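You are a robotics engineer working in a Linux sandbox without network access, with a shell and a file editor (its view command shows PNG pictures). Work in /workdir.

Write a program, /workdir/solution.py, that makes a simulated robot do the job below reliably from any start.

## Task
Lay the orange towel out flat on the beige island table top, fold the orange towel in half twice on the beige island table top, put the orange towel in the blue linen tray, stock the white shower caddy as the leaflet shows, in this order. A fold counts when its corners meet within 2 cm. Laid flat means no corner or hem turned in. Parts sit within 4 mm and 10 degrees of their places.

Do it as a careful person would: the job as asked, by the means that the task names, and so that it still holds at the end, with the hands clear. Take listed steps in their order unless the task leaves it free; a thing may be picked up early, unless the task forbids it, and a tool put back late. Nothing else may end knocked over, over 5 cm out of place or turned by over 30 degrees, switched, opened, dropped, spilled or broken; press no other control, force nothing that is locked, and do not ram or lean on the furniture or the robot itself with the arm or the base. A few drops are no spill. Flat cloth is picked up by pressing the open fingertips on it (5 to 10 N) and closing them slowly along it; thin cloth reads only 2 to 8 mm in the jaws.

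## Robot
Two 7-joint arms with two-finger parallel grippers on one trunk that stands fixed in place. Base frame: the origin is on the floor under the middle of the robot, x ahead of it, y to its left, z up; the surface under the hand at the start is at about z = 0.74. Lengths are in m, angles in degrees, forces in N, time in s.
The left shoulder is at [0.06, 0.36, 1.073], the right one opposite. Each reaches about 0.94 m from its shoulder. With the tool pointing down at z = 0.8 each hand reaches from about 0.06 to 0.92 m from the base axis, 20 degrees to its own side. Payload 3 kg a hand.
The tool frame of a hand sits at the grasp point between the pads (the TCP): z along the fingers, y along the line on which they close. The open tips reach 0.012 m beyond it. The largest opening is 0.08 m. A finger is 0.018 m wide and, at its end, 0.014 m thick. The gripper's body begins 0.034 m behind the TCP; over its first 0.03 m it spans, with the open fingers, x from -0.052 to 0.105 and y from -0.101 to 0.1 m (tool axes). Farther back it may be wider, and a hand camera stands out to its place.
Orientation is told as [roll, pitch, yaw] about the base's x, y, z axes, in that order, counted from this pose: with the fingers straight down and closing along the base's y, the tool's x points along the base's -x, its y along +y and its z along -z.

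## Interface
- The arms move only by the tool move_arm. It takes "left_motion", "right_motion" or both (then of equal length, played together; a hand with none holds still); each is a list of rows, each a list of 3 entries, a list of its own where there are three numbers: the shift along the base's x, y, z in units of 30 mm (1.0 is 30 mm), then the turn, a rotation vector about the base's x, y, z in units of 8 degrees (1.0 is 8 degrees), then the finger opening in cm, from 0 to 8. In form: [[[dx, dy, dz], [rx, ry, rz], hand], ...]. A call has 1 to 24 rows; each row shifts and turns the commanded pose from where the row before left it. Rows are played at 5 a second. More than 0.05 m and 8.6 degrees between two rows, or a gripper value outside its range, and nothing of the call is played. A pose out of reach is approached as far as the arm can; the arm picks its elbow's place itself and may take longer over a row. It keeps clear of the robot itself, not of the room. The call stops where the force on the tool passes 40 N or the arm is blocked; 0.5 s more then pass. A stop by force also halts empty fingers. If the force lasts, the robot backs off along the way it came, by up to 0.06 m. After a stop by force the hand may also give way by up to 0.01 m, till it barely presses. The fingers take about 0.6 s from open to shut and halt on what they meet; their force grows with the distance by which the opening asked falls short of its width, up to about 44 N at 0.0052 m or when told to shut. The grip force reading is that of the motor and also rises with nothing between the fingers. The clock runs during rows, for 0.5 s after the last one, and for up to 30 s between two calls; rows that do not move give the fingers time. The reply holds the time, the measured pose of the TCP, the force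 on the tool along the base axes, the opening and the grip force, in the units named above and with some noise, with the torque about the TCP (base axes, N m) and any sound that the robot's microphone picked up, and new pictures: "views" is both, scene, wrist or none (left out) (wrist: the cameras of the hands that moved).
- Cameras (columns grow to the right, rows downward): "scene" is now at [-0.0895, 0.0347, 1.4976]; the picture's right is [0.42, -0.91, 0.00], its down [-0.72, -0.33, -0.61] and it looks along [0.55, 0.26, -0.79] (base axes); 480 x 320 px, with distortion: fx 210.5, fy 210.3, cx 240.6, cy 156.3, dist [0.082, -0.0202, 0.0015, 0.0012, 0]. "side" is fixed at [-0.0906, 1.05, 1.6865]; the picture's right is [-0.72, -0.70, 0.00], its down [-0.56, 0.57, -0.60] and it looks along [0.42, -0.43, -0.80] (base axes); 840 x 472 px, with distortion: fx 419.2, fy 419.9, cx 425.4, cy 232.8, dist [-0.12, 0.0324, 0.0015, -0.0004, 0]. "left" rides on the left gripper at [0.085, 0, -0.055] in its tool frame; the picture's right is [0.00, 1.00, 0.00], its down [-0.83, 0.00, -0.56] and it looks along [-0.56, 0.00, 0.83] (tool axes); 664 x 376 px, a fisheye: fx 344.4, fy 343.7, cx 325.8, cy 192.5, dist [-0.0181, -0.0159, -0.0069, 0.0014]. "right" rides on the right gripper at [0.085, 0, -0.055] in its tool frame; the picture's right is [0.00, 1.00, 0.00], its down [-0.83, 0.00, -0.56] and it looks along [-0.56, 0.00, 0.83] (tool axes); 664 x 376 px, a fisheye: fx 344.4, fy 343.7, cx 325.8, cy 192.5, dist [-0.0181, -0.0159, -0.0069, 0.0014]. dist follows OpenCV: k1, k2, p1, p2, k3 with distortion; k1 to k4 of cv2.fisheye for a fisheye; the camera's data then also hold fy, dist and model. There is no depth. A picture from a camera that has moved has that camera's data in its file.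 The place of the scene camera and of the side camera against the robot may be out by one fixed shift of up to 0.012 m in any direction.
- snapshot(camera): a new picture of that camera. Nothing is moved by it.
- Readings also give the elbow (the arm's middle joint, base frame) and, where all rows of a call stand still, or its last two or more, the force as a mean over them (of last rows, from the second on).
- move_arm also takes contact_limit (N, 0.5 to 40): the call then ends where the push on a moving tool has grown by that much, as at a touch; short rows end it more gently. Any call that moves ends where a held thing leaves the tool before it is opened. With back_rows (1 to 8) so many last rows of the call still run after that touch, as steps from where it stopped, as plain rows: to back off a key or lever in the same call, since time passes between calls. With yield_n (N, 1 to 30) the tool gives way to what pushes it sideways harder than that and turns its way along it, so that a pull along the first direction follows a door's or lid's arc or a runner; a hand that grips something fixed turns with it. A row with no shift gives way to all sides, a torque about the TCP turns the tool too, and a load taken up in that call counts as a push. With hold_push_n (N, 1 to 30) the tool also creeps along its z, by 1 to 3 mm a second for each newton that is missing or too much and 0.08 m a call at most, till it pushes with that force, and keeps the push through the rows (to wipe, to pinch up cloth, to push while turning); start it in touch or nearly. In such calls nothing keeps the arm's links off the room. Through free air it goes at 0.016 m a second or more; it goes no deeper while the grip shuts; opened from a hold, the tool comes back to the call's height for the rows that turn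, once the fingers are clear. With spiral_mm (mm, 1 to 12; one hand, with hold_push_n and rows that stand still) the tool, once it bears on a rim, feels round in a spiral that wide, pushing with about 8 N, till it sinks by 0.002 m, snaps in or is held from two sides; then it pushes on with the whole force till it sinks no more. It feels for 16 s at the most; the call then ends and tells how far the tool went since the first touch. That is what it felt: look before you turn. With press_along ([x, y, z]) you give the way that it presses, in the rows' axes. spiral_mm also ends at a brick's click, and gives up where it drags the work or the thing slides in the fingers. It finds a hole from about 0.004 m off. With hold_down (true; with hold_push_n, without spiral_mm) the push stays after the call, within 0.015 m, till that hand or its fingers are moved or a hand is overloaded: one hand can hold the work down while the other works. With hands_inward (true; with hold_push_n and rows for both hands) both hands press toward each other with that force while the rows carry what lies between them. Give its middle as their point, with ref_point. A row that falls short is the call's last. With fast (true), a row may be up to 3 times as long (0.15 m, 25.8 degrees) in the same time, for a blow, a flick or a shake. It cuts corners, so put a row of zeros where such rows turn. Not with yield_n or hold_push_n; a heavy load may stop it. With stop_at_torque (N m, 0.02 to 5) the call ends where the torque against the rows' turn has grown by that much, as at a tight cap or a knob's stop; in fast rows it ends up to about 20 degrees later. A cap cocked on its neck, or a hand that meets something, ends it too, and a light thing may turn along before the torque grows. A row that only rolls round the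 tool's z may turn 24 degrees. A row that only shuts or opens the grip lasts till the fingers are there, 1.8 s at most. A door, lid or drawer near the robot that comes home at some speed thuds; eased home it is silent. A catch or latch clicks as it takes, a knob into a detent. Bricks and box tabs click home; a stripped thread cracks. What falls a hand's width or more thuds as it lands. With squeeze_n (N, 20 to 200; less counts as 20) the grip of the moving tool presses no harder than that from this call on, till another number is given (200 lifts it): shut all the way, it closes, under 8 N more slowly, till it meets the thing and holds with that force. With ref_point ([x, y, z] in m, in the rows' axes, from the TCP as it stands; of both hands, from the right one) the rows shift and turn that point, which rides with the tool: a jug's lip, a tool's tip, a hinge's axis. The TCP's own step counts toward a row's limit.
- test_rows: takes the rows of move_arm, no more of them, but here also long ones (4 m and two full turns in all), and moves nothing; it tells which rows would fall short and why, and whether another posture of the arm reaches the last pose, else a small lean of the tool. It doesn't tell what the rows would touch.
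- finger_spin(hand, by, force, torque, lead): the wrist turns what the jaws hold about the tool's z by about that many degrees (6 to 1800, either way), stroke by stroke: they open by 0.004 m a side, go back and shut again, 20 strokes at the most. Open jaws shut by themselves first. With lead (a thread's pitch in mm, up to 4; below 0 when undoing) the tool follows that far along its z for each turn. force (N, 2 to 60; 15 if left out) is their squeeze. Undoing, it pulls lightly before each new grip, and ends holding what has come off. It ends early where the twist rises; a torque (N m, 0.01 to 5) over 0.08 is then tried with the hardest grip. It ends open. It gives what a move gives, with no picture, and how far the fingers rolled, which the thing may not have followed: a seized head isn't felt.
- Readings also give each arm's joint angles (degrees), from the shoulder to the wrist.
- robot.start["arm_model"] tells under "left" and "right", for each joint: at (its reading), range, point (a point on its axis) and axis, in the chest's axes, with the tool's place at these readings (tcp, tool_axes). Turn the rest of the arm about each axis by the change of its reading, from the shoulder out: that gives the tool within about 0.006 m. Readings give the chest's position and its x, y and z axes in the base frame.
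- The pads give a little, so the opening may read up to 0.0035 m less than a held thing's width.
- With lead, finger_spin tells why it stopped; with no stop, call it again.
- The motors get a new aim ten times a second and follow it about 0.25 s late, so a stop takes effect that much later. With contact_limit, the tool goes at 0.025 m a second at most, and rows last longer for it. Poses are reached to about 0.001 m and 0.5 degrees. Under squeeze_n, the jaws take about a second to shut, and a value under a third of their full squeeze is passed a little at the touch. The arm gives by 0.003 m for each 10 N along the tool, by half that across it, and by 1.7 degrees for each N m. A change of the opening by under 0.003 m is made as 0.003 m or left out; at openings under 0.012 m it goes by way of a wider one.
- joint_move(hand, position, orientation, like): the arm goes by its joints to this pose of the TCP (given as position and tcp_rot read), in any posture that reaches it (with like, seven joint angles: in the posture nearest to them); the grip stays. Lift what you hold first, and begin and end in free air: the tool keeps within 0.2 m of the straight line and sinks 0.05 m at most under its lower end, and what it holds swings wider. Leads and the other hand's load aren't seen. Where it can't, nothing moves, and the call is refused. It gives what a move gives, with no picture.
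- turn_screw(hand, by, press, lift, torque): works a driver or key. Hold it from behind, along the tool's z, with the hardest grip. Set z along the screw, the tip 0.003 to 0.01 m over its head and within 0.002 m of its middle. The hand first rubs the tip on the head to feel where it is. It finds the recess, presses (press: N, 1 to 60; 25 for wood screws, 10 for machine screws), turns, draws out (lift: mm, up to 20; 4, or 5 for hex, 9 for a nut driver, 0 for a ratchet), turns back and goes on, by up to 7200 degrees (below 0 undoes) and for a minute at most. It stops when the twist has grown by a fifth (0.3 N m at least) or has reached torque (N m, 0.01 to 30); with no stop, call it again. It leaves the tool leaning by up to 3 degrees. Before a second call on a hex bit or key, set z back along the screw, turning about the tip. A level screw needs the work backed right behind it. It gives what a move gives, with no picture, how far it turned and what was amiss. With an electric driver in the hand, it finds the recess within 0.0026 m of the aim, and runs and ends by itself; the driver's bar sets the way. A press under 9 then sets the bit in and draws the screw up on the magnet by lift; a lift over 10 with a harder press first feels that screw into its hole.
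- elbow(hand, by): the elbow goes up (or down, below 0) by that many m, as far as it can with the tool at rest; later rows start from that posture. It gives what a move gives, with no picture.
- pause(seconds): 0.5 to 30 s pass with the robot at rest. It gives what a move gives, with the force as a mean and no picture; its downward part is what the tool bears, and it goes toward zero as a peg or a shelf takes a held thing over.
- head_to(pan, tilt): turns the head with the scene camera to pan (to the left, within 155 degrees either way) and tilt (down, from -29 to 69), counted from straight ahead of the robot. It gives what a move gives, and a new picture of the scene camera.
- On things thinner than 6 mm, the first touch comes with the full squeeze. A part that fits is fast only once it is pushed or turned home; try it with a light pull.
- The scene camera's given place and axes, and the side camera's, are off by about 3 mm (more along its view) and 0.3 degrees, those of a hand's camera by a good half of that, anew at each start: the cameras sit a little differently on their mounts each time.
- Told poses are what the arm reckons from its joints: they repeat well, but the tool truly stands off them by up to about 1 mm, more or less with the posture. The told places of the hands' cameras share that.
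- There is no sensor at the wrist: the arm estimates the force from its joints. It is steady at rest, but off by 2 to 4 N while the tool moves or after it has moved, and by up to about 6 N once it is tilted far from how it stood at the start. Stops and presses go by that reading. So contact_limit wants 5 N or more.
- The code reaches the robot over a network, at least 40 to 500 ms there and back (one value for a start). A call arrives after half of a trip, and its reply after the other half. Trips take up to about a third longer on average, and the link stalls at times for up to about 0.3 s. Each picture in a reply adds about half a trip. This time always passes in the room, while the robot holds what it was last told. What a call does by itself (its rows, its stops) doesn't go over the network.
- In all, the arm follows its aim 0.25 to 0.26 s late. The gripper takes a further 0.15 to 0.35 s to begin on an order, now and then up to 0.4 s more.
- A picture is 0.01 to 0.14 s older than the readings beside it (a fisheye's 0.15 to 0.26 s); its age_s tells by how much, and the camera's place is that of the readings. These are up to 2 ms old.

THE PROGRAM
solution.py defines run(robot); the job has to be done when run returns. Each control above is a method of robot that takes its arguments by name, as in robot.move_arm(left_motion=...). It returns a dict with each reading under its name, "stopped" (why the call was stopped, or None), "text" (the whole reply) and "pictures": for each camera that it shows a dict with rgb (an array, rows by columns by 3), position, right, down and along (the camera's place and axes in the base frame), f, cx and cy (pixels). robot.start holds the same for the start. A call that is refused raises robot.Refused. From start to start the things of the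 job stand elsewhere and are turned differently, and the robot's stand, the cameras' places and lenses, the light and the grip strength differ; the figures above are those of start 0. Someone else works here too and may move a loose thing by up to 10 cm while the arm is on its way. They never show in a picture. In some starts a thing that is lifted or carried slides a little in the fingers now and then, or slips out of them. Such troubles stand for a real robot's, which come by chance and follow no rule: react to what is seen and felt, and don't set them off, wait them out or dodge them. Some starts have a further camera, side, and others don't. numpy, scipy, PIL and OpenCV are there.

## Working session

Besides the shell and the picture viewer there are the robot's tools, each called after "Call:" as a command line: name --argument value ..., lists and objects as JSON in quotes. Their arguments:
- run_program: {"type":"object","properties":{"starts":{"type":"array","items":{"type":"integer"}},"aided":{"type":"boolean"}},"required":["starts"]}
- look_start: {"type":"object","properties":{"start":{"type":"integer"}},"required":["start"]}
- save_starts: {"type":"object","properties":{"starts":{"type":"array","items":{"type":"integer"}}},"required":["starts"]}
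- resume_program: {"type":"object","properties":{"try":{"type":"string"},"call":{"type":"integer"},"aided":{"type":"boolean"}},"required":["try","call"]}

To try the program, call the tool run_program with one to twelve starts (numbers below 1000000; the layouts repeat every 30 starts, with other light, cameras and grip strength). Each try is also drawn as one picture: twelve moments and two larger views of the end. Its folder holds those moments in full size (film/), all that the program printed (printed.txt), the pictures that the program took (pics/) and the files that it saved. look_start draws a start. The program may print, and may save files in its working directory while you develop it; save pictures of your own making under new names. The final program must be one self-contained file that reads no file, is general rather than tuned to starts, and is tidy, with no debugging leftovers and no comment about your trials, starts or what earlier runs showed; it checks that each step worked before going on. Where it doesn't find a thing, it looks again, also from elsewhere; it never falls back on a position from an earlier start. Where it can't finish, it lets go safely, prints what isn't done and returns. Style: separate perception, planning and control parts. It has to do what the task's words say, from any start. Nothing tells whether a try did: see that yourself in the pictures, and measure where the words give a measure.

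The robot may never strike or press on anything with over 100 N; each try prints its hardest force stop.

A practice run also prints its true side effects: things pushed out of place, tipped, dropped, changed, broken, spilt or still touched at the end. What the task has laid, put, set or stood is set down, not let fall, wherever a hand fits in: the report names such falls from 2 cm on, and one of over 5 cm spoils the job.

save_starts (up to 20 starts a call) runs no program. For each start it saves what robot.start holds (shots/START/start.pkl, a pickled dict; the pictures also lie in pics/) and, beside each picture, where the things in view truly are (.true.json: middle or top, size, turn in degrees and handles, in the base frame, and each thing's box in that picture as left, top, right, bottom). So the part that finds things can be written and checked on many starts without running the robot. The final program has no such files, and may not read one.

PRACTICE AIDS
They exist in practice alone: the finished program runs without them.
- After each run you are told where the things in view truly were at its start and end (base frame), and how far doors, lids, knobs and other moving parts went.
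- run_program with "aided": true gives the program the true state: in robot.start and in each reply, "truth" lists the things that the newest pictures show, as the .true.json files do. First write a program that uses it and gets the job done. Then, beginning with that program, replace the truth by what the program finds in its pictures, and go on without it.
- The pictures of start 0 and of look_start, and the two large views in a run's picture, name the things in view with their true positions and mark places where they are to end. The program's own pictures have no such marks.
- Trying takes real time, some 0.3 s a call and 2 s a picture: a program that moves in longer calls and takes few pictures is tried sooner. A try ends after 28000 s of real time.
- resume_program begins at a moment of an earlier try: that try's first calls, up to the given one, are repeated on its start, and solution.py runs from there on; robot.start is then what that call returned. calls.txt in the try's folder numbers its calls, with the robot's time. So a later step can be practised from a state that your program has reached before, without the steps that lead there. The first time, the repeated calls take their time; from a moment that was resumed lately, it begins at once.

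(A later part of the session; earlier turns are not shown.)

View /workdir/tmp/a.png

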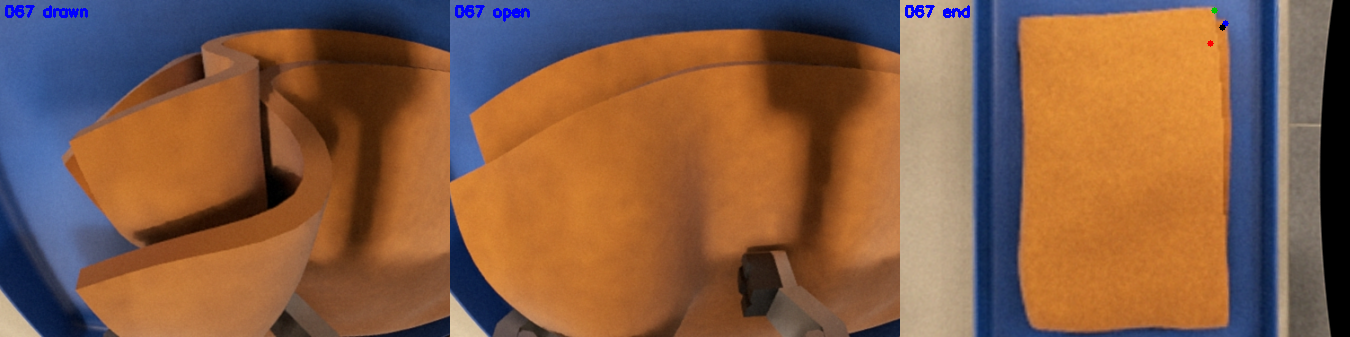

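```bash
cd /workdir; wc -l src/*.py; cat src/a_head.py; cat src/e_towel.py
```

```text
   250 src/a_head.py
   616 src/b_see.py
   190 src/c_plan.py
   245 src/c_stock.py
   162 src/d_arms.py
   322 src/e_towel.py
   238 src/f_caddy.py
    19 src/g_run.py
    87 src/z_dev.py
  2129 total
"""Lay a towel flat, fold it twice, put it in the linen tray, then stock the shower caddy.

The file has four parts: what the things are like, perception (hand cameras only), planning (pure
geometry) and control (the arms, the skills and the job).  Lengths are in m, angles in degrees, and
places are in the robot's base frame.  A pose is a pair (position, rotation matrix).
"""
import functools
import itertools
from collections import namedtuple

import cv2
import numpy as np
from scipy import ndimage, optimize
from scipy.spatial.transform import Rotation

# ======================================================================================================
# The things of the job and basic geometry
# ======================================================================================================

LEFT, RIGHT = "left", "right"
X, Y, Z = np.eye(3)
TABLE_Z = 0.74
BOARD_SIZE = np.array([0.30, 0.26, 0.01])
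BOARD_Z = TABLE_Z + BOARD_SIZE[2]
TOWEL_LENGTH, TOWEL_WIDTH = 0.47, 0.30
TRAY_SIZE = np.array([0.33, 0.22])
TRAY_RIM_Z = TABLE_Z + 0.035
CADDY_SIZE = np.array([0.098, 0.194, 0.034])
CADDY_TOP_Z = BOARD_Z + CADDY_SIZE[2]
POCKET_DEPTH = 0.028
POCKET_PLAY = 0.001


class Trouble(Exception):
    """A step did not work out; the message says what was seen or felt."""


def unit(vector):
    return np.asarray(vector, float) / (norm(vector)[..., None] + 1e-12)


def norm(vector):
    return np.sqrt(np.einsum("...i,...i", vector, vector))


def turn(vector):
    """Rotation matrix of a rotation vector in degrees."""
    return Rotation.from_rotvec(np.radians(vector)).as_matrix()


def turn_between(start, end):
    """Rotation vector, in degrees, that carries one rotation matrix into another."""
    return np.degrees(Rotation.from_matrix(end @ start.T).as_rotvec())


def heading(vector):
    return float(np.degrees(np.arctan2(vector[1], vector[0])))


def toward(angle):
    """Level unit vector with that heading."""
    return np.array([np.cos(np.radians(angle)), np.sin(np.radians(angle)), 0.0])


def wrap(angle, period=360.0):
    return (angle + period / 2) % period - period / 2


def at_height(point, z):
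    return np.array([point[0], point[1], z], float)


def tool(yaw=0.0, pitch=0.0, roll=0.0):
    """Rotation of the tool frame, from the angles in which the robot tells it."""
    return Rotation.from_euler("xyz", [roll, pitch, yaw], degrees=True).as_matrix() @ np.diag([-1.0, 1.0, -1.0])


def compose(outer, inner):
    """The pose, told in the frame of the outer one, in the frame that the outer one is told in."""
    return outer[0] + outer[1] @ inner[0], outer[1] @ inner[1]


def inverse(pose):
    return -pose[1].T @ pose[0], pose[1].T


def carried(points, pose):
    return points @ pose[1].T + pose[0]


def raised(pose, height):
    return pose[0] + Z * height, pose[1]


def lattice(*axes):
    return np.stack(np.meshgrid(*axes, indexing="ij"), -1)


class Solid:
    """A box, or a cylinder about its own z, given by its half sizes."""

    def __init__(self, centre, half, rotation=np.eye(3), round_=False):
        self.centre, self.half = np.asarray(centre, float), np.asarray(half, float)
        self.rotation, self.round = rotation, round_

    def placed(self, pose):
        return Solid(pose[0] + pose[1] @ self.centre, self.half, pose[1] @ self.rotation, self.round)

    def distance(self, points):
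        """Signed distance of the points from the surface."""
        x, y, z = np.abs(np.tensordot(self.rotation.T, points - self.centre, (1, -1)))
        x, y = (np.hypot(x, y) - self.half[0], -np.inf) if self.round else (x - self.half[0], y - self.half[1])
        z = z - self.half[2]
        outside = np.sqrt(np.maximum(x, 0) ** 2 + np.maximum(y, 0) ** 2 + np.maximum(z, 0) ** 2)
        return outside + np.minimum(np.maximum(np.maximum(x, y), z), 0)


def clearance(points, solids):
    """Distance of each point from the nearest of the solids."""
    nearest = np.full(points.shape[:-1], np.inf)
    for solid in solids:
        nearest = np.minimum(nearest, solid.distance(points))
    return nearest


def in_sight(points, eye, solids):
    """Which points have none of the solids between them and the eye."""
    seen, ways, lengths = np.ones(len(points), bool), unit(eye - points), norm(eye - points)
    for solid in solids:
        reach, ahead = norm(solid.half), ((solid.centre - points) * ways).sum(1)
        near = seen & (ahead > -reach) & (norm(points + ways * ahead[:, None] - solid.centre) < reach)
        if near.any():
            steps = np.arange(max(0.002, ahead[near].min() - reach), min(ahead[near].max() + reach, lengths.min()), 0.004)
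            seen[near] = (solid.distance(points[near, None] + ways[near, None] * steps[:, None]) > 0).all(1)
    return seen


def rings(profile, count=24):
    """Points of a body of revolution, from (z, radius) pairs."""
    return np.array([toward(a) * r + Z * z for z, r in profile for a in np.arange(count) * 360 / count])


class Item:
    """A thing for the caddy.  Its frame sits in its middle, z up as it stands, x along its long side."""

    round = False
    trim = ()

    def __init__(self, name, colour, size, pocket):
        self.name, self.colour, self.size, self.pocket = name, colour, np.array(size), np.array(pocket)
        self.height = size[2]

    def solids(self, pose):
        return [part.placed(pose) for part in self.parts]

    def reach_down(self, rotation):
        """How far the lowest point lies under the middle."""
        return -(self.skin @ rotation[2]).min()


class Bottle(Item):
    """A coloured cylinder with a shoulder, a white label round it and a white cap."""

    round = True
    rests = (np.eye(3), turn(90 * Y))
    symmetries = [turn(angle * Z) for angle in range(0, 360, 15)]

    def __init__(self, name, colour, width, height, cap, label, pocket):
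        super().__init__(name, colour, (width, width, height), pocket)
        radius, foot, top = width / 2, -height / 2, height / 2
        neck = top - cap[1]
        self.top_width = cap[0]
        self.trim = [Solid(Z * (top - cap[1] / 2), (cap[0] / 2, cap[0] / 2, cap[1] / 2), round_=True)]
        self.parts = self.trim + [Solid(Z * (foot + neck) / 2, (radius, radius, (neck - foot) / 2), round_=True)]
        self.hull = rings([(foot, radius - 0.002), (foot + 0.003, radius - 0.0002), (neck - 0.009, radius - 0.0002),
                           (neck, cap[0] / 2 + 0.001)])
        self.skin = np.vstack([self.hull, rings([(0, radius), (top, cap[0] / 2)])])
        low, high = foot + np.array(label)
        levels = (foot + 0.007, (foot + low) / 2, low - 0.004, low + 0.004, (low + high) / 2, high - 0.004, high + 0.004)
        self.spots = rings([(z, radius) for z in levels], 16)
        self.spot_normals = unit(self.spots * (1, 1, 0))
        self.spot_tinted = (self.spots[:, 2] < low) | (self.spots[:, 2] > high)


class Block(Item):
    """A coloured block with rounded edges that stands on a narrow side, perhaps with bristles on top."""

    rests = (np.eye(3), turn(90 * X), turn(90 * Y))

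    def __init__(self, name, colour, size, rounding, bristles, pocket):
        super().__init__(name, colour, size, pocket)
        self.bristles, self.top_width = bristles, size[1]
        body = Solid(-Z * bristles / 2, (self.size - Z * bristles) / 2)
        if bristles:
            self.trim = [Solid(Z * (size[2] - bristles) / 2, (size[0] / 2 - 0.002, size[1] / 2 - 0.002, bristles / 2))]
        self.parts = [*self.trim, body]
        self.symmetries = [turn(180 * axis) for axis in (0 * Z, Z, X, Y)[:2 if bristles else 4]]
        signs = lattice(*[(-1, 1)] * 3).reshape(-1, 3)
        bulges = unit(lattice(*[(0, 1)] * 3).reshape(-1, 3)[1:]) * rounding
        self.hull = (body.centre + signs[:, None] * (body.half - rounding + bulges)).reshape(-1, 3)
        self.skin = lattice(np.linspace(-1, 1, 5), (-1, 1), (-1, 0, 1)).reshape(-1, 3) * self.size / 2
        cells = lattice(*[(-1, -0.6, 0, 0.6, 1)] * 3).reshape(-1, 3)
        cells = cells[(np.abs(cells) == 1).sum(1) == 1]
        self.spots, self.spot_normals = body.centre + cells * body.half, np.trunc(cells)
        self.spot_tinted = np.ones(len(cells), bool)


# The leaflet's order.  Pockets are told from the caddy's middle: x to its back, y to its left.
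ITEMS = (
    Bottle("green shampoo bottle", "green", 0.035, 0.095, (0.0245, 0.017), (0.037, 0.064), (0.023, 0.062)),
    Bottle("blue shower gel bottle", "blue", 0.035, 0.095, (0.0245, 0.017), (0.037, 0.064), (0.023, 0.0)),
    Bottle("orange lotion bottle", "orange", 0.035, 0.095, (0.0245, 0.017), (0.037, 0.064), (0.023, -0.062)),
    Bottle("purple deodorant bottle", "purple", 0.030, 0.075, (0.021, 0.017), (0.016, 0.044), (-0.027, 0.0)),
    Block("pink soap bar", "pink", (0.056, 0.022, 0.046), 0.005, 0.0, (-0.027, 0.058)),
    Block("yellow nail brush", "yellow", (0.062, 0.020, 0.046), 0.004, 0.012, (-0.027, -0.058)),
)

CAMERA_PLACE = np.array([0.085, 0, -0.055])
CAMERA_AXES = np.array([[0, 1, 0], [-0.827, 0, -0.562], [-0.562, 0, 0.827]])


def frustum(*ends):
    """The corners, in the tool frame, of a part between two rectangles, each given as (z, x range, y range)."""
    return np.array([lattice(xs, ys, [z])[:, :, 0] for z, xs, ys in ends])


# A finger's pad, slope and root, with y counted outward from the pad's face.
FINGER = (frustum((0.012, (-0.009, 0.009), (0, 0.014)), (-0.007, (-0.009, 0.009), (0, 0.016))),
          frustum((-0.005, (-0.0105, 0.0105), (0.008, 0.016)), (-0.022, (-0.0105, 0.0105), (0.010, 0.027))),
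          frustum((-0.022, (-0.0105, 0.0105), (0.008, 0.027)), (-0.034, (-0.0105, 0.0105), (0.008, 0.027))))
# The gripper's nose, body and plug, the camera and its bracket; then the flange and the room for the wrist.
HAND = (frustum((-0.034, (-0.02, 0.02), (-0.1, 0.1)), (-0.05, (-0.032, 0.032), (-0.102, 0.102))),
        frustum((-0.05, (-0.032, 0.032), (-0.102, 0.102)), (-0.1, (-0.032, 0.032), (-0.102, 0.102))),
        frustum((-0.043, (-0.052, -0.03), (-0.02, 0.02)), (-0.1, (-0.052, -0.03), (-0.02, 0.02))),
        frustum((-0.04, (0.07, 0.105), (-0.025, 0.025)), (-0.09, (0.07, 0.115), (-0.025, 0.025))),
        frustum((-0.07, (0.03, 0.07), (-0.02, 0.02)), (-0.1, (0.03, 0.07), (-0.02, 0.02))))
WRIST = rings([(z, 0.056) for z in np.arange(-0.1, -0.17, -0.012)] + [(-0.17, 0.1), (-0.207, 0.138), (-0.24, 0.138)], 30)


def caddy_solid(caddy):
    """The caddy as a box; its pose is that of the middle of its top face."""
    return Solid(-Z * CADDY_SIZE[2] / 2, CADDY_SIZE / 2).placed(caddy)


def seat(item, caddy):
    """Pose of an item that sits home in its pocket."""
    local = at_height(item.pocket, item.height / 2 - POCKET_DEPTH)
    return caddy[0] + caddy[1] @ local, caddy[1] @ turn(90 * Z)


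class TowelWork:
    """Laying the towel flat, folding it and putting it in the tray."""

    LAYER = 0.004
    RIDGE, SMOOTH = 0.06, 8
    PINCHES = {1: (0.055, 8), 2: (0.051, 18), 4: (0.07, 20)}  # by layers: the opening and the push in N

    def __init__(self, arms, table):
        self.arms, self.table, self.spot = arms, table, table.spot

    def do(self):
        """Lay the towel flat, fold it twice and put it in the tray; where a step fails, begin again."""
        for _ in range(4):
            sheet = self.lay_flat()
            try:
                half = self.turn_quarter(self.fold(sheet, layers=1, aside=0.0))
                return self.put_in_tray(self.fold(half, layers=2, aside=-0.015))
            except Trouble as trouble:
                print(f"Beginning again with the towel: {trouble}")
                self.gather()
        raise Trouble("the towel could not be folded and put in the tray")

    # ---- Small skills --------------------------------------------------------------------------------

    def look(self, near, distance=0.48, z=TABLE_Z + 0.004):
        """The towel's outline from above, by the hand that gets the steeper view."""
        arms = self.arms
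        for hand in INWARD:
            if arms.is_wound(hand):
                arms.unwind(hand, self.table.rest(hand))
        for _ in range(3):
            poses = {hand: viewpoint(hand, at_height(near, z), 90 * side, distance) for hand, side in INWARD.items()}
            handicap = {LEFT: float(near[1] < self.table.lane - 0.12), RIGHT: 0.1}
            hand = min(poses, key=lambda either: INWARD[either] * poses[either][1][1, 2] + handicap[either])
            if norm((arms.place(OTHER[hand]) - poses[hand][0])[:2]) < 0.25:
                arms.travel({OTHER[hand]: self.table.rest(OTHER[hand])}, grip=OPEN, within=0.1)
            arms.travel({hand: poses[hand], OTHER[hand]: self.table.rest(OTHER[hand])}, grip=OPEN, within=0.1)
            outline = Outline(arms.look(hand), "orange", z)
            if not outline.hidden.any() or norm((outline.middle - near)[:2]) < 0.04:
                break
            near = outline.middle
        return outline

    def pinch(self, poses, layers=1):
        """Press the open fingertips on the cloth and close them along it, till they hold all its layers."""
        arms, hands, (opening, push) = self.arms, list(poses), self.PINCHES[layers]
        poses = {hand: (at_height(place, self.pressing_height(layers)), rotation) for hand, (place, rotation) in poses.items()}
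        arms.travel({hand: raised(pose, 0.06) for hand, pose in poses.items()}, height=0.88, grip=opening, within=0.012)
        for attempt in range(3):
            arms.move({hand: raised(pose, 0.025) for hand, pose in poses.items()}, grip=opening, within=0.015)
            arms.move(poses, contact_limit=12)
            arms.fingers(hands, [opening] * (2 + layers) + [SHUT] * 2, hold_push_n=push + 3 * attempt)
            if all(arms.opening(hand) > (layers - 0.1) * self.LAYER - 0.0008 * (layers == 1) for hand in hands):
                return
            arms.fingers(hands, [SHUT, opening, opening], hold_push_n=push)
            opening += 0.003
        arms.move({hand: raised(arms.pose(hand), 0.05) for hand in hands})
        raise Trouble("the fingers did not get hold of the cloth")

    def pressing_height(self, layers):
        return TABLE_Z + 0.0135 + layers * 0.0046

    def check_layers(self, hands, layers):
        if any(self.arms.opening(hand) < (layers - 0.45) * self.LAYER for hand in hands):
            raise Trouble("a layer of the towel slipped out of the fingers")

    def pinch_corner(self, hand, corner):
        """Pinch a corner, turned from its bisector as far as it takes to keep clear of the other hand."""
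        for change in (0, 20, -20, 40, -40):
            grasp = corner_grasp(hand, corner, change)
            if self.arms.reaches(hand, [raised(grasp, height) for height in (0.16, 0.13, 0.1, 0.07, 0.04, 0.01)]):
                return self.pinch({hand: grasp})
        raise Trouble(f"the {hand} hand cannot get at the corner")

    def release(self, hands, openings=(0.04,)):
        self.arms.fingers(hands, openings)
        self.arms.move({hand: raised(self.arms.pose(hand), 0.08) for hand in hands}, within=0.05)

    def stretch(self, goal):
        """Move the hands apart till the cloth between them is taut; returns their distance."""
        self.arms.move(goal, contact_limit=5, within=0.05)
        return norm(self.arms.place(LEFT) - self.arms.place(RIGHT))

    def slide(self, start, end, yaw, turn_by=0.0, layers=1):
        """Press the open fingertips on the cloth and take it along over the table."""
        arms = self.arms
        start, end = (at_height(place, self.pressing_height(layers)) for place in (start, end))
        hand = min(INWARD, key=lambda either: strain(either, (end, tool())) + 0.01 * (either == RIGHT))
        yaw = min(yaw, yaw - 180, yaw + 180, key=lambda either: abs(either + turn_by / 2 - middle_yaw(hand, end)))
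        first = (start, tool(yaw) if turn_by else pressing(hand, end, yaw, 0)[1])
        arms.travel({hand: raised(first, 0.06), OTHER[hand]: self.table.rest(OTHER[hand])}, height=0.88, grip=OPEN)
        arms.follow(hand, raised(first, 0.012), first)
        arms.fingers([hand], [OPEN] * 3, hold_push_n=7)
        arms.follow(hand, (at_height(end, arms.place(hand)[2]), turn(turn_by * Z) @ first[1]), step=0.01, hold_push_n=7)
        arms.follow(hand, raised(arms.pose(hand), 0.08), within=0.05)

    def gather(self):
        """Lay whatever cloth the hands hold down in the lane, and let go."""
        arms = self.arms
        hands = [hand for hand in INWARD if arms.holds(hand)]
        for hand in set(INWARD) - set(hands):
            arms.fingers([hand], [OPEN])
            arms.unwind(hand, self.table.rest(hand))
        if hands:
            def goal(ahead, z):
                middle = self.spot(ahead, 0, z)
                return apart(middle, 0.2) if len(hands) == 2 else {hands[0]: eased(hands[0], middle, 90 * INWARD[hands[0]])}

            arms.move({hand: raised(arms.pose(hand), max(0.0, 1.0 - arms.place(hand)[2])) for hand in hands},
                      goal(0.25, 1.25), goal(0.3, 1.15), goal(0.12, 0.80), within=0.1)
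            self.release(hands)

    # ---- Laying it flat ------------------------------------------------------------------------------

    def lay_flat(self):
        """Draw the towel up over the table's edge by a short hem till it lies flat; returns its rectangle.

        A corner that was pinched on the wrong face comes out twisted.  The trailing corners come out
        clean, though, and by way of them the far corners get clean too.
        """
        outline = None
        for _ in range(10):
            try:
                outline = outline or self.look(self.spot(0.24, 0.02, 0))
                sheet, near_hem = flat_sheet(outline), short_hem(outline, 0, self.table)
                if sheet:
                    return sheet
                if near_hem:
                    self.take_corners(near_hem, -45)
                    self.lay_toward_robot()
                    outline = self.look(self.spot(0.16, 0, 0))
                far_hem = short_hem(outline, 180, self.table)
                if far_hem:
                    self.take_corners(far_hem, 45)
                else:
                    self.take_short_hem(self.take_diagonal(outline))
                self.draw_over_edge(45 if far_hem else (45, 0))
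                outline = self.pull_in()
            except Trouble as trouble:
                print(f"Laying the towel flat, once more: {trouble}")
                self.gather()
                outline = None
        raise Trouble("the towel could not be laid flat")

    def take_diagonal(self, outline):
        """Pick the towel up and pass it from hand to hand by its lowest corner, till they hold a diagonal."""
        arms = self.arms
        holder, corner = first_hold(outline, self.table)
        arms.travel({OTHER[holder]: self.table.rest(OTHER[holder])})
        self.pinch_corner(holder, corner)
        for _ in range(4):
            length = self.take_lowest_corner(holder)
            arms.move({hand: raised(arms.pose(hand), 0.04 if hand == holder else 0.12) for hand in INWARD})
            if length > 0.48:
                return length
            arms.move(apart(self.spot(0.16, -0.06, 1.15), min(0.3, length - 0.1)), within=0.05)
            arms.fingers([holder], [OPEN])
            arms.follow(holder, raised(arms.pose(holder), 0.05), self.table.rest(holder), within=0.05)
            holder = OTHER[holder]
        raise Trouble("the towel does not come to hang by a corner")

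    def take_lowest_corner(self, holder):
        """Trail the hanging towel's end on the table and pinch it; returns how far down it hung."""
        arms, spot, taker, away = self.arms, self.spot, OTHER[holder], -INWARD[holder]
        yaw, aside = -90 * away, -0.015 - 0.095 * away
        arms.follow(holder, raised(arms.pose(holder), 0.06))
        arms.move({holder: eased(holder, spot(0.2, -0.03, max(1.0, arms.place(holder)[2])), lean_and_yaw(holder, arms.pose(holder))[1]),
                   taker: arms.pose(taker)},
                  {holder: eased(holder, spot(0.16, aside, 1.33), yaw), taker: viewpoint(taker, spot(0.16, aside, 0.92), -yaw, 0.42, 75)},
                  within=0.06)
        arms.wait(holder, 4)
        length = hanging_length(arms.look(taker), arms.place(holder))
        held = spot(0.16, aside + (0.16 + 0.38 * length) * away, TABLE_Z + max(0.12, length - 0.18))
        arms.follow(holder, eased(holder, spot(0.16, aside, TABLE_Z + length + 0.03), yaw), eased(holder, held, yaw), step=0.03)
        view = arms.look_from(taker, viewpoint(taker, spot(0.16, aside + 0.06 * away, TABLE_Z), -yaw, 0.31, 20))
        tails = [corner for corner in Outline(view, "orange", TABLE_Z + 0.005).corners()
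                 if (held - corner.tip)[1] * away > 0.08 and self.table.is_free(corner.tip)]
        if not tails:
            raise Trouble("the trailing corner does not show")
        self.pinch_corner(taker, min(tails, key=lambda corner: corner.tip[1] * away + 0.0008 * corner.flaw))
        return length

    def take_short_hem(self, length):
        """Lay the stretched diagonal down so that the free corners spread out, and take the nearer one."""
        arms, spot = self.arms, self.spot

        def diagonal(ahead, z, size, aside=-0.27, yaw=90):
            end = spot(ahead, aside, z)
            return {RIGHT: eased(RIGHT, end, yaw), LEFT: eased(LEFT, end + turn(20 * X) @ Y * size, -90)}

        arms.move(diagonal(0.30, 1.03, length - 0.08, -0.25))
        size = self.stretch(diagonal(0.30, 1.02, length + 0.06, -0.32)) - 0.02
        if size < 0.45:
            raise Trouble("the hands do not hold the two ends of a diagonal")
        arms.move(diagonal(0.39, 0.97, size), diagonal(0.38, 0.92, size), diagonal(0.28, 0.81, size),
                  diagonal(0.15, 0.80, size, yaw=60), step=0.03, within=0.05)
        held = arms.place(RIGHT)
        arms.follow(LEFT, eased(LEFT, spot(0.12, 0.18, 0.90), -90), eased(LEFT, spot(0.10, 0.15, 0.84), -90))
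        self.release([LEFT], [0.06])
        view = arms.look_from(LEFT, viewpoint(LEFT, spot(0.27, -0.05, TABLE_Z), -90, 0.34, 20), grip=OPEN)
        flaps = [corner for corner in Outline(view, "orange", TABLE_Z + 0.004).corners() if self.table.is_free(corner.tip)
                 and corner.tip[0] > held[0] + 0.05 and abs(norm((corner.tip - held)[:2]) - 0.25) < 0.055]
        if not flaps:
            raise Trouble("the corner next to the held one does not show")
        self.pinch_corner(LEFT, flaps[0])
        arms.move({hand: raised(arms.pose(hand), 0.05) for hand in INWARD}, apart(spot(0.22, -0.14, 0.95), 0.22, 25),
                  apart(spot(0.2, -0.09, 1.1), 0.19, 30), within=0.05)

    def take_corners(self, hem, splay):
        arms = self.arms
        self.pinch({hand: corner_grasp(hand, corner) for hand, corner in hem.items()})
        gap = norm(arms.place(LEFT) - arms.place(RIGHT))
        arms.move({hand: raised(arms.pose(hand), 0.05) for hand in hem}, apart(self.spot(0.18, 0, 1.0), gap - 0.02, splay), within=0.05)

    def hang(self, splay):
        """Let the towel hang from the hem between the hands, and pull that hem taut; returns the hands' distance."""
        self.arms.move(apart(self.spot(0.18, 0, 1.27), 0.19, splay), within=0.05)
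        self.arms.wait(LEFT, 3)
        gap = self.stretch(apart(self.spot(0.18, 0, 1.27), 0.32, splay)) - 0.006
        if gap > 0.29:
            raise Trouble("the hands do not hold the two ends of a short hem")
        return gap

    def lay_toward_robot(self):
        """Trail the free hem over the table, so that it lies straight with its corners in reach of both hands."""
        gap = self.hang(-30)
        self.arms.move(apart(self.spot(0.42, 0, 1.23), gap, -30), within=0.1)
        self.arms.move(*(apart(self.spot(ahead, 0, z), gap, -30) for ahead, z in
                         ((0.34, 1.185), (0.12, 1.12), (0.04, 1.0), (0.03, 0.88), (0.06, 0.79))), step=0.03, within=0.05)
        self.release(list(INWARD))

    def draw_over_edge(self, splay):
        """Hang the towel before the table and draw it up over the front edge, which smooths it."""
        arms, spot, gap = self.arms, self.spot, self.hang(splay)
        arms.move(apart(spot(-0.04, 0, 1.27), gap, splay), step=0.03)
        arms.wait(LEFT, 3)
        farthest = max(ahead for ahead in np.arange(0.2, 0.44, 0.01)
                       if all(pose[1][2, 2] < -0.99 for pose in apart(spot(ahead, 0, 0.765), gap, splay).values()))
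        arc = [spot(radius * np.cos(np.radians(angle)), 0, TABLE_Z + radius * np.sin(np.radians(angle)))
               for angle, radius in ((95, 0.32), (70, 0.29), (45, 0.28), (22, 0.28))]
        arms.move(*(apart(middle, gap, splay) for middle in (*arc, spot(farthest - 0.03, 0, 0.78), spot(farthest, 0, 0.76))), step=0.03)
        arms.fingers(list(INWARD), [SHUT] * 2, hold_push_n=4)
        arms.move({hand: (arms.place(hand) - Y * side * 0.004, arms.pose(hand)[1]) for hand, side in INWARD.items()},
                  grip=0.055, step=0.002, hold_push_n=4)
        self.release(list(INWARD), [0.055])

    def pull_in(self):
        """Slide the towel on till none of it hangs over the front edge; returns its outline."""
        edge, lane = self.table.edge, self.table.lane
        reach = max(x for x in np.arange(0.4, 1.0, 0.01) for hand in INWARD
                    if not strain(hand, (np.array([x, lane, 0.755]), tool(0, -20))))
        for _ in range(4):
            outline = self.look(self.spot(0.24, 0, 0))
            far = np.percentile(outline.points[:, 0], 88)
            if outline.points[:, 0].min() > edge or far > edge + TOWEL_LENGTH + 0.03:
                break
            shift = max(0.012, edge + TOWEL_LENGTH + 0.012 - far)
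            x = min(far - 0.05, reach - shift)
            across = outline.points[np.abs(outline.points[:, 0] - x) < 0.02, 1]
            self.slide(np.array([x, (across.min() + across.max()) / 2, 0]), np.array([x + shift, lane, 0]), 0)
        return outline

    # ---- Folding it ----------------------------------------------------------------------------------

    def fold(self, sheet, layers, aside):
        """Pinch up the middle line, let both halves hang before the table and draw them up over its edge."""
        arms, spot, hands = self.arms, self.spot, list(INWARD)
        half, gap = sheet.size[0] / 2, max(0.178, sheet.size[1] - 0.056)
        middle = sheet.middle
        self.pinch(along_crease(at_height(middle, 0.76), gap, yaw=sheet.yaw), layers)
        gap = norm(arms.place(LEFT) - arms.place(RIGHT)) - 0.001
        top, low, pitch = TABLE_Z + half + 0.04, 0.828, 50

        def crease(ahead, z, angle):
            return along_crease(spot(ahead, aside, z), gap, angle)

        arms.move(along_crease(at_height(middle, 0.85), gap, yaw=sheet.yaw), crease(middle[0] - self.table.edge, top, 0),
                  crease(0.07, top, 30), step=0.03)
        self.check_layers(hands, layers)
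        arms.move(crease(-0.03, top, pitch), crease(-0.03, low + 0.01, pitch), step=0.035)
        arms.move(*(crease(ahead, low, pitch) for ahead in np.linspace(0.015, half + 0.02, 4)), step=0.02)
        self.check_layers(hands, layers)
        arms.move(crease(half + 0.06, 0.785, 20), crease(half + 0.085, 0.768 + 0.004 * layers, 10), step=0.03)
        arms.fingers(hands, [0.03])
        ahead = half + (0.125 if layers == 1 else 0.085)
        arms.move(crease(ahead, 0.775 + 0.004 * layers, 10), crease(ahead, 0.86, 10), step=0.02, within=0.05)
        size = (half + 0.0125 * (layers - 1), sheet.size[1] + 0.003)
        return self.measure(spot(half / 2 + 0.085, aside, 0), size, 2 * layers)

    def turn_quarter(self, sheet):
        """Turn the once folded towel so that its hems point to the tray."""
        place = self.spot(0.24, 0.02, 0)
        self.slide(sheet.middle, place, sheet.yaw - 90, 96 - sheet.yaw, layers=2)
        return self.measure(place, (TOWEL_WIDTH - 0.005, TOWEL_LENGTH / 2 + 0.002), layers=2)

    def measure(self, near, size, layers, slack=0.008):
        return folded_sheet(self.look(near, 0.38, TABLE_Z + self.LAYER * (layers / 2 + 0.5)), np.array(size), slack)

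    # ---- Putting it away -----------------------------------------------------------------------------

    def put_in_tray(self, stack):
        """Pinch a ridge along the last crease, which carries the stack like a beam, and set it down in the tray."""
        arms, ahead = self.arms, stack.rotation[:, 0]
        arms.travel({LEFT: self.table.rest(LEFT)})
        tray = survey_table(arms, [self.table.tray.middle[:2]]).tray
        grip, rotation = pressing(RIGHT, stack.middle + ahead * (stack.size[0] / 2 - self.RIDGE), stack.yaw + 90, 0)
        self.pinch({RIGHT: (grip, rotation)}, layers=4)
        arms.follow(RIGHT, *((at_height(grip - ahead * back, z), rotation) for back, z in ((0, 0.79), (0.015, 0.83), (0.02, 0.89))), step=0.025)

        def in_tray(aside, z):
            return at_height(tray.middle + tray.rotation[:, 1] * aside, z), turn((tray.yaw - stack.yaw - 90) * Z) @ rotation

        arms.follow(RIGHT, in_tray(0.04, 0.89), step=0.03)
        arms.follow(RIGHT, in_tray(0.04, 0.845), in_tray(0.005, 0.82), in_tray(-0.02, 0.80), in_tray(-0.02, 0.777), step=0.012)
        arms.fingers([RIGHT], [SHUT] * 2, hold_push_n=self.SMOOTH)
        arms.fingers([RIGHT], np.linspace(0.02, 0.07, 11), hold_push_n=self.SMOOTH)
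        self.release([RIGHT], [0.07])
        stack = self.measure(tray.middle, stack.size[::-1], layers=6, slack=0.012)
        if Solid(tray.middle, (*TRAY_SIZE / 2, 1), tray.rotation).distance(stack.corners).max() > 0:
            raise Trouble("the towel hangs over the tray's rim")
```

```bash
cd /workdir; cat src/d_arms.py; cat dev/r7.py; cat dev/rs.py; cat mr.sh
```

```text
# ======================================================================================================
# Control
# ======================================================================================================

OPEN, SHUT = 0.08, 0.0
EASY_POSTURES = {LEFT: [0, 0, 0, 110, 0, 70, 0], RIGHT: [45, 10, 0, 110, 0, 60, 0]}


class Arms:
    """The robot's two arms, driven by poses."""

    def __init__(self, robot):
        self.robot, self.reading = robot, robot.start
        self.grips = {hand: OPEN if self.opening(hand) > 0.02 else SHUT for hand in INWARD}
        self.mounts = {hand: np.zeros(6) for hand in INWARD}
        self.tones = dict.fromkeys(INWARD)

    def pose(self, hand):
        roll, pitch, yaw = self.reading[hand + "_tcp_rot"]
        return np.array(self.reading[hand + "_position"], float), tool(yaw, pitch, roll)

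    def place(self, hand):
        return self.pose(hand)[0]

    def opening(self, hand):
        return self.reading[hand + "_opening"]

    def holds(self, hand):
        return self.grips[hand] == SHUT and self.opening(hand) > 0.002

    def is_wound(self, hand):
        """Whether the elbow has drifted far to a side, or the wrist has flipped."""
        angles = self.reading[hand + "_joint angles"]
        return abs(angles[2]) > 45 or abs(angles[4]) > 135

    def _call(self, control, **arguments):
        try:
            return getattr(self.robot, control)(**arguments)
        except self.robot.Refused as refusal:
            raise Trouble(f"{control} was refused: {refusal}") from refusal

    def _rows(self, hand, poses, grips):
        return [[((b[0] - a[0]) / 0.03).tolist(), (turn_between(a[1], b[1]) / 8).tolist(), float(grip) * 100]
                for a, b, grip in zip([self.pose(hand), *poses], poses, grips)]

    def _play(self, rows, **options):
        """Play the rows of one or both hands; returns why they were stopped, or None."""
        for first in range(0, len(next(iter(rows.values()))), 24):
            self.reading = self._call("move_arm", **options,
                                      **{hand + "_motion": own[first:first + 24] for hand, own in rows.items()})
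            if self.reading["stopped"]:
                break
        return self.reading["stopped"]

    def move(self, *goals, step=0.045, grip=None, within=0.025, **options):
        """Go through the goals, each a dict of hands and poses.  Returns whether a contact limit ended it."""
        hands = list(goals[0])
        paths = {hand: [self.pose(hand)] for hand in hands}
        for goal in goals:
            count = max(rows_needed(hand, paths[hand][-1], goal[hand], step, 8.2) for hand in hands)
            for hand in hands:
                paths[hand] += rows_between(hand, paths[hand][-1], goal[hand], count)
        if grip is not None:
            self.grips.update(dict.fromkeys(hands, grip))
        holding = [hand for hand in hands if self.holds(hand) and grip is None]
        stop = self._play({hand: self._rows(hand, path[1:], itertools.repeat(self.grips[hand]))
                           for hand, path in paths.items()}, **options)
        for hand in holding:
            if not self.holds(hand):
                raise Trouble(f"the {hand} hand lost what it held")
        if stop and "contact_limit" in options and "as was asked" in stop:
            return True
        if stop:
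            raise Trouble(stop)
        for hand in hands:
            if norm(self.place(hand) - goals[-1][hand][0]) > within:
                raise Trouble(f"the {hand} hand fell short of its goal")
        return False

    def follow(self, hand, *poses, **options):
        return self.move(*({hand: pose} for pose in poses), **options)

    def fingers(self, hands, grips, **options):
        """Stand still for one row for each of the openings."""
        self.grips.update(dict.fromkeys(hands, grips[-1]))
        return self._play({hand: self._rows(hand, [self.pose(hand)] * len(grips), grips) for hand in hands}, **options)

    def open_aside(self, hand, opening, shift, **options):
        """Open the fingers bit by bit while the hand shifts, so that one of them stays where it is."""
        (place, rotation), shares = self.pose(hand), np.arange(1, 13) / 12
        self.grips[hand] = opening
        grips = self.opening(hand) + shares * (opening - self.opening(hand))
        self._play({hand: self._rows(hand, [(place + shift * share, rotation) for share in shares], grips)}, **options)

    def wait(self, hand, rows):
        self.fingers([hand], [self.grips[hand]] * rows)

    def travel(self, goal, height=0.92, **options):
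        """Go to the goal by way of a height at which the hands clear everything on the table."""
        def lifted(poses):
            return {hand: raised(pose, max(0.0, height - pose[0][2])) for hand, pose in poses.items()}

        start = {hand: self.pose(hand) for hand in goal}
        stops = [lifted(poses) for poses in (start, goal) if any(pose[0][2] < height - 0.005 for pose in poses.values())]
        self.move(*stops, goal, **options)

    def unwind(self, hand, pose, height=0.95):
        """Go to a pose in free air, bringing the elbow and the wrist back to an easy posture."""
        self.travel({hand: raised(self.pose(hand), max(0.0, height - self.place(hand)[2]))}, within=0.1)
        angles = Rotation.from_matrix(pose[1] @ tool()).as_euler("xyz", degrees=True)
        try:
            self.reading = self._call("joint_move", hand=hand, position=pose[0].tolist(), orientation=angles.tolist(),
                                      like=EASY_POSTURES[hand])
        except Trouble:
            self.follow(hand, pose, within=0.1)

    def withdraw(self, poses):
        """Open the hands and take them clear of everything, as far as they will go."""
        for hand, pose in poses.items():
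            try:
                self.fingers([hand], [OPEN] * 2)
                self.travel({hand: pose}, within=0.1)
            except Trouble as trouble:
                print(f"The {hand} hand did not get to its rest: {trouble}")

    def reaches(self, hand, poses):
        """Whether the arm would get through these poses from where it stands."""
        path = [self.pose(hand)]
        for pose in poses:
            path += rows_between(hand, path[-1], pose, rows_needed(hand, path[-1], pose, 1.0, 75.0))
        rows = self._rows(hand, path[1:25], itertools.repeat(self.grips[hand]))
        return "every row is in reach" in self._call("test_rows", **{hand + "_motion": rows})["text"]

    def look(self, hand):
        picture = self._call("snapshot", camera=hand)["pictures"][hand]
        view = View(picture, self.opening(hand), self.mounts[hand], self.tones[hand])
        self.tones[hand] = view.tone
        return view

    def look_from(self, hand, pose, **options):
        self.travel({hand: pose}, within=0.1, **options)
        self.wait(hand, 1)
        return self.look(hand)


def survey_table(arms, near=()):
    """Find the tray and the table's front edge."""
    for ahead, aside in (*near, (0.52, -0.1), (0.5, 0.2), (0.55, -0.45), (0.7, -0.2)):
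        target = np.array([ahead, aside, TRAY_RIM_Z])
        try:
            for _ in range(3):
                outline = Outline(arms.look_from(RIGHT, viewpoint(RIGHT, target, 90, 0.42), grip=OPEN), "blue", TRAY_RIM_Z)
                if norm(outline.middle - target) < 0.05 and not outline.hidden.any():
                    tray = Rectangle(outline)
                    if np.abs(tray.size - TRAY_SIZE).max() < 0.02:
                        return Table(front_edge(outline.view, tray), tray)
                target = outline.middle
        except Trouble as trouble:
            print(f"Looking again for the tray: {trouble}")
    raise Trouble("the linen tray was not found")


OFF = P.get('off', (0, 0))
def scene(tag):
    old = SPY[0].tag; SPY[0].tag = 'p_scene' ; SPY[0].snapshot(camera='scene'); SPY[0].tag = old
def trial(robot):
    arms, w = setup(robot); tray = w.table.tray
    stack = Rectangle(Outline(arms.look(LEFT), 'orange', 0.752)); print(brief(stack)); peek('start', LEFT)
    hem = P['end'] == 'hem'; H = RIGHT if hem else LEFT; O = OTHER[H]
    if hem:
        w.slide(stack.middle, stack.middle + Y * 0.06, 90, layers=4)
        stack = Rectangle(w.look(stack.middle + Y * 0.06, 0.38, 0.752)); peek('slid', LEFT)
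    arms.travel({O: w.table.rest(O) if hem else eased(RIGHT, np.array([0.4, -0.4, 1.05]), 45)})
    out = stack.rotation[:, 1] * (-1 if hem else 1); yaw = heading(out)
    edge = stack.middle + out * stack.size[1] / 2 + stack.rotation[:, 0] * P.get('side', 0)
    def held(toe, head, pitch, opening):
        """toe: inner tip corner of the finger that stands on the cloth"""
        o = toward(head); lean = turn(np.cross(Z, o) * pitch)
        R = min((tool(head + 90), tool(head - 90)), key=lambda R: twist(H, (toe, R))) if flip is None else tool(head + flip)
        return toe + lean @ (o * opening / 2 + Z * 0.012), lean @ R
    flip = P['flip']
    toe = at_height(edge - out * P['d'], TABLE_Z + 0.017); op = P.get('op', 0.08); p0, p1 = P['pitch']
    first = held(toe, yaw, p0, op)
    arms.travel({H: raised(first, 0.05)}, height=0.88, grip=op); arms.follow(H, raised(first, 0.015)); arms.follow(H, first, contact_limit=12)
    arms.fingers([H], [op] * 4, hold_push_n=P['push']); peek('down', H)
    now = arms.pose(H); shift = now[0] - first[0]; print('shift', shift * 1e3)
    ops = np.linspace(op, 0.018, 15)[1:]; pit = np.interp(ops, (0.035, op), (p1, p0))
    poses = [held(toe + shift, yaw, p, o) for p, o in zip(pit, ops)]
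    arms.grips[H] = SHUT
    arms._play({H: arms._rows(H, poses + poses[-1:] * 2, [*ops, 0, 0])}, hold_push_n=P['push']); peek('pinch', H)
    L = stack.size[1] - P['d']; o = arms.opening(H)
    arms.follow(H, *(held(at_height(toe - out * b, z), yaw, p, o) for b, z, p in ((0, 0.79, p1), (0.02, 0.87, 0), (0.02, 0.95, 0), (0.0, 1.0, 0))), step=0.025, within=0.1); peek('hang', H); scene('hang')
    head = tray.yaw + P['head']; o2 = toward(head)
    def tr(a, z, p): return held(at_height(tray.middle + o2 * a + tray.rotation[:, 0] * 0, z), head, p, o)
    path = P['path']
    arms.follow(H, tr(path[0][0], 1.0, path[0][2]), step=0.03); arms.wait(H, 3); peek('over', H); scene('over')
    arms.follow(H, *(tr(*p) for p in path), step=0.015); peek('drawn', H); scene('drawn')
    if P['rel']:
        arms.fingers([H], [SHUT] * 2, hold_push_n=P['rel'])
        arms.open_aside(H, P['wide'], o2 * (P['wide'] - o) / 2 * P.get('aside', 1), hold_push_n=P['rel'])
    else: arms.fingers([H], [P['wide']] * 3)
    peek('open', H)
    w.release([H], [P['wide']])
    arms.travel({LEFT: w.table.rest(LEFT)})
    arms.look_from(RIGHT, viewpoint(RIGHT, tray.middle, 90, 0.36), grip=OPEN); peek('end', RIGHT)
class FakeRect: pass
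def fake(mid, yaw, size, z=0.75):
    r = FakeRect(); r.middle = np.array([*mid, z]); r.yaw = yaw; r.size = np.array(size); r.rotation = turn(yaw * Z)
    r.corners = r.middle + np.array([at_height(r.size / 2 * s, 0) for s in ((-1, -1), (1, -1), (1, 1), (-1, 1))]) @ r.rotation.T
    return r
def setup(robot):
    arms = Arms(robot); SPY[0].tag = 'setup'; arms.look(LEFT); T = SPY[0].truth
    tray = fake((0.49 + OFF[0], 0.015 + OFF[1]), 0.0, TRAY_SIZE, TRAY_RIM_Z)
    return arms, TowelWork(arms, Table(0.282 + OFF[0], tray))
def peek(tag, hand=RIGHT):
    old = SPY[0].tag; SPY[0].tag = 'p_' + tag; ARMS[0].look(hand); SPY[0].tag = old
    t = SPY[0].truth['orange towel']; c = np.array(t['own_corners']) * 1e3
    D = np.linalg.norm(c[:, None] - c, axis=2).max(); H = np.linalg.norm((c[:, None] - c)[..., :2], axis=2).max(); m = c[2:].mean(0) * (1, 1, 0) + Z * 740; c = c[[0, 3, 2, 1]] - m
    print('PEEK', tag, f'3d={D:.0f} 2d={H:.0f} at', m[:2].round(), 'dx', c[:, 0].round(), 'dy', c[:, 1].round(), 'z', c[:, 2].round(), 'top', t['top_z'])
#!/bin/bash
# mr.sh trial 'P dict'
cd /workdir; (cat dev/rs.py; echo "P = dict($2)"; cat dev/$1.py; echo "print('PARAMS', P)") > dev/_cur.py; ./mk.sh _cur >/dev/null
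```

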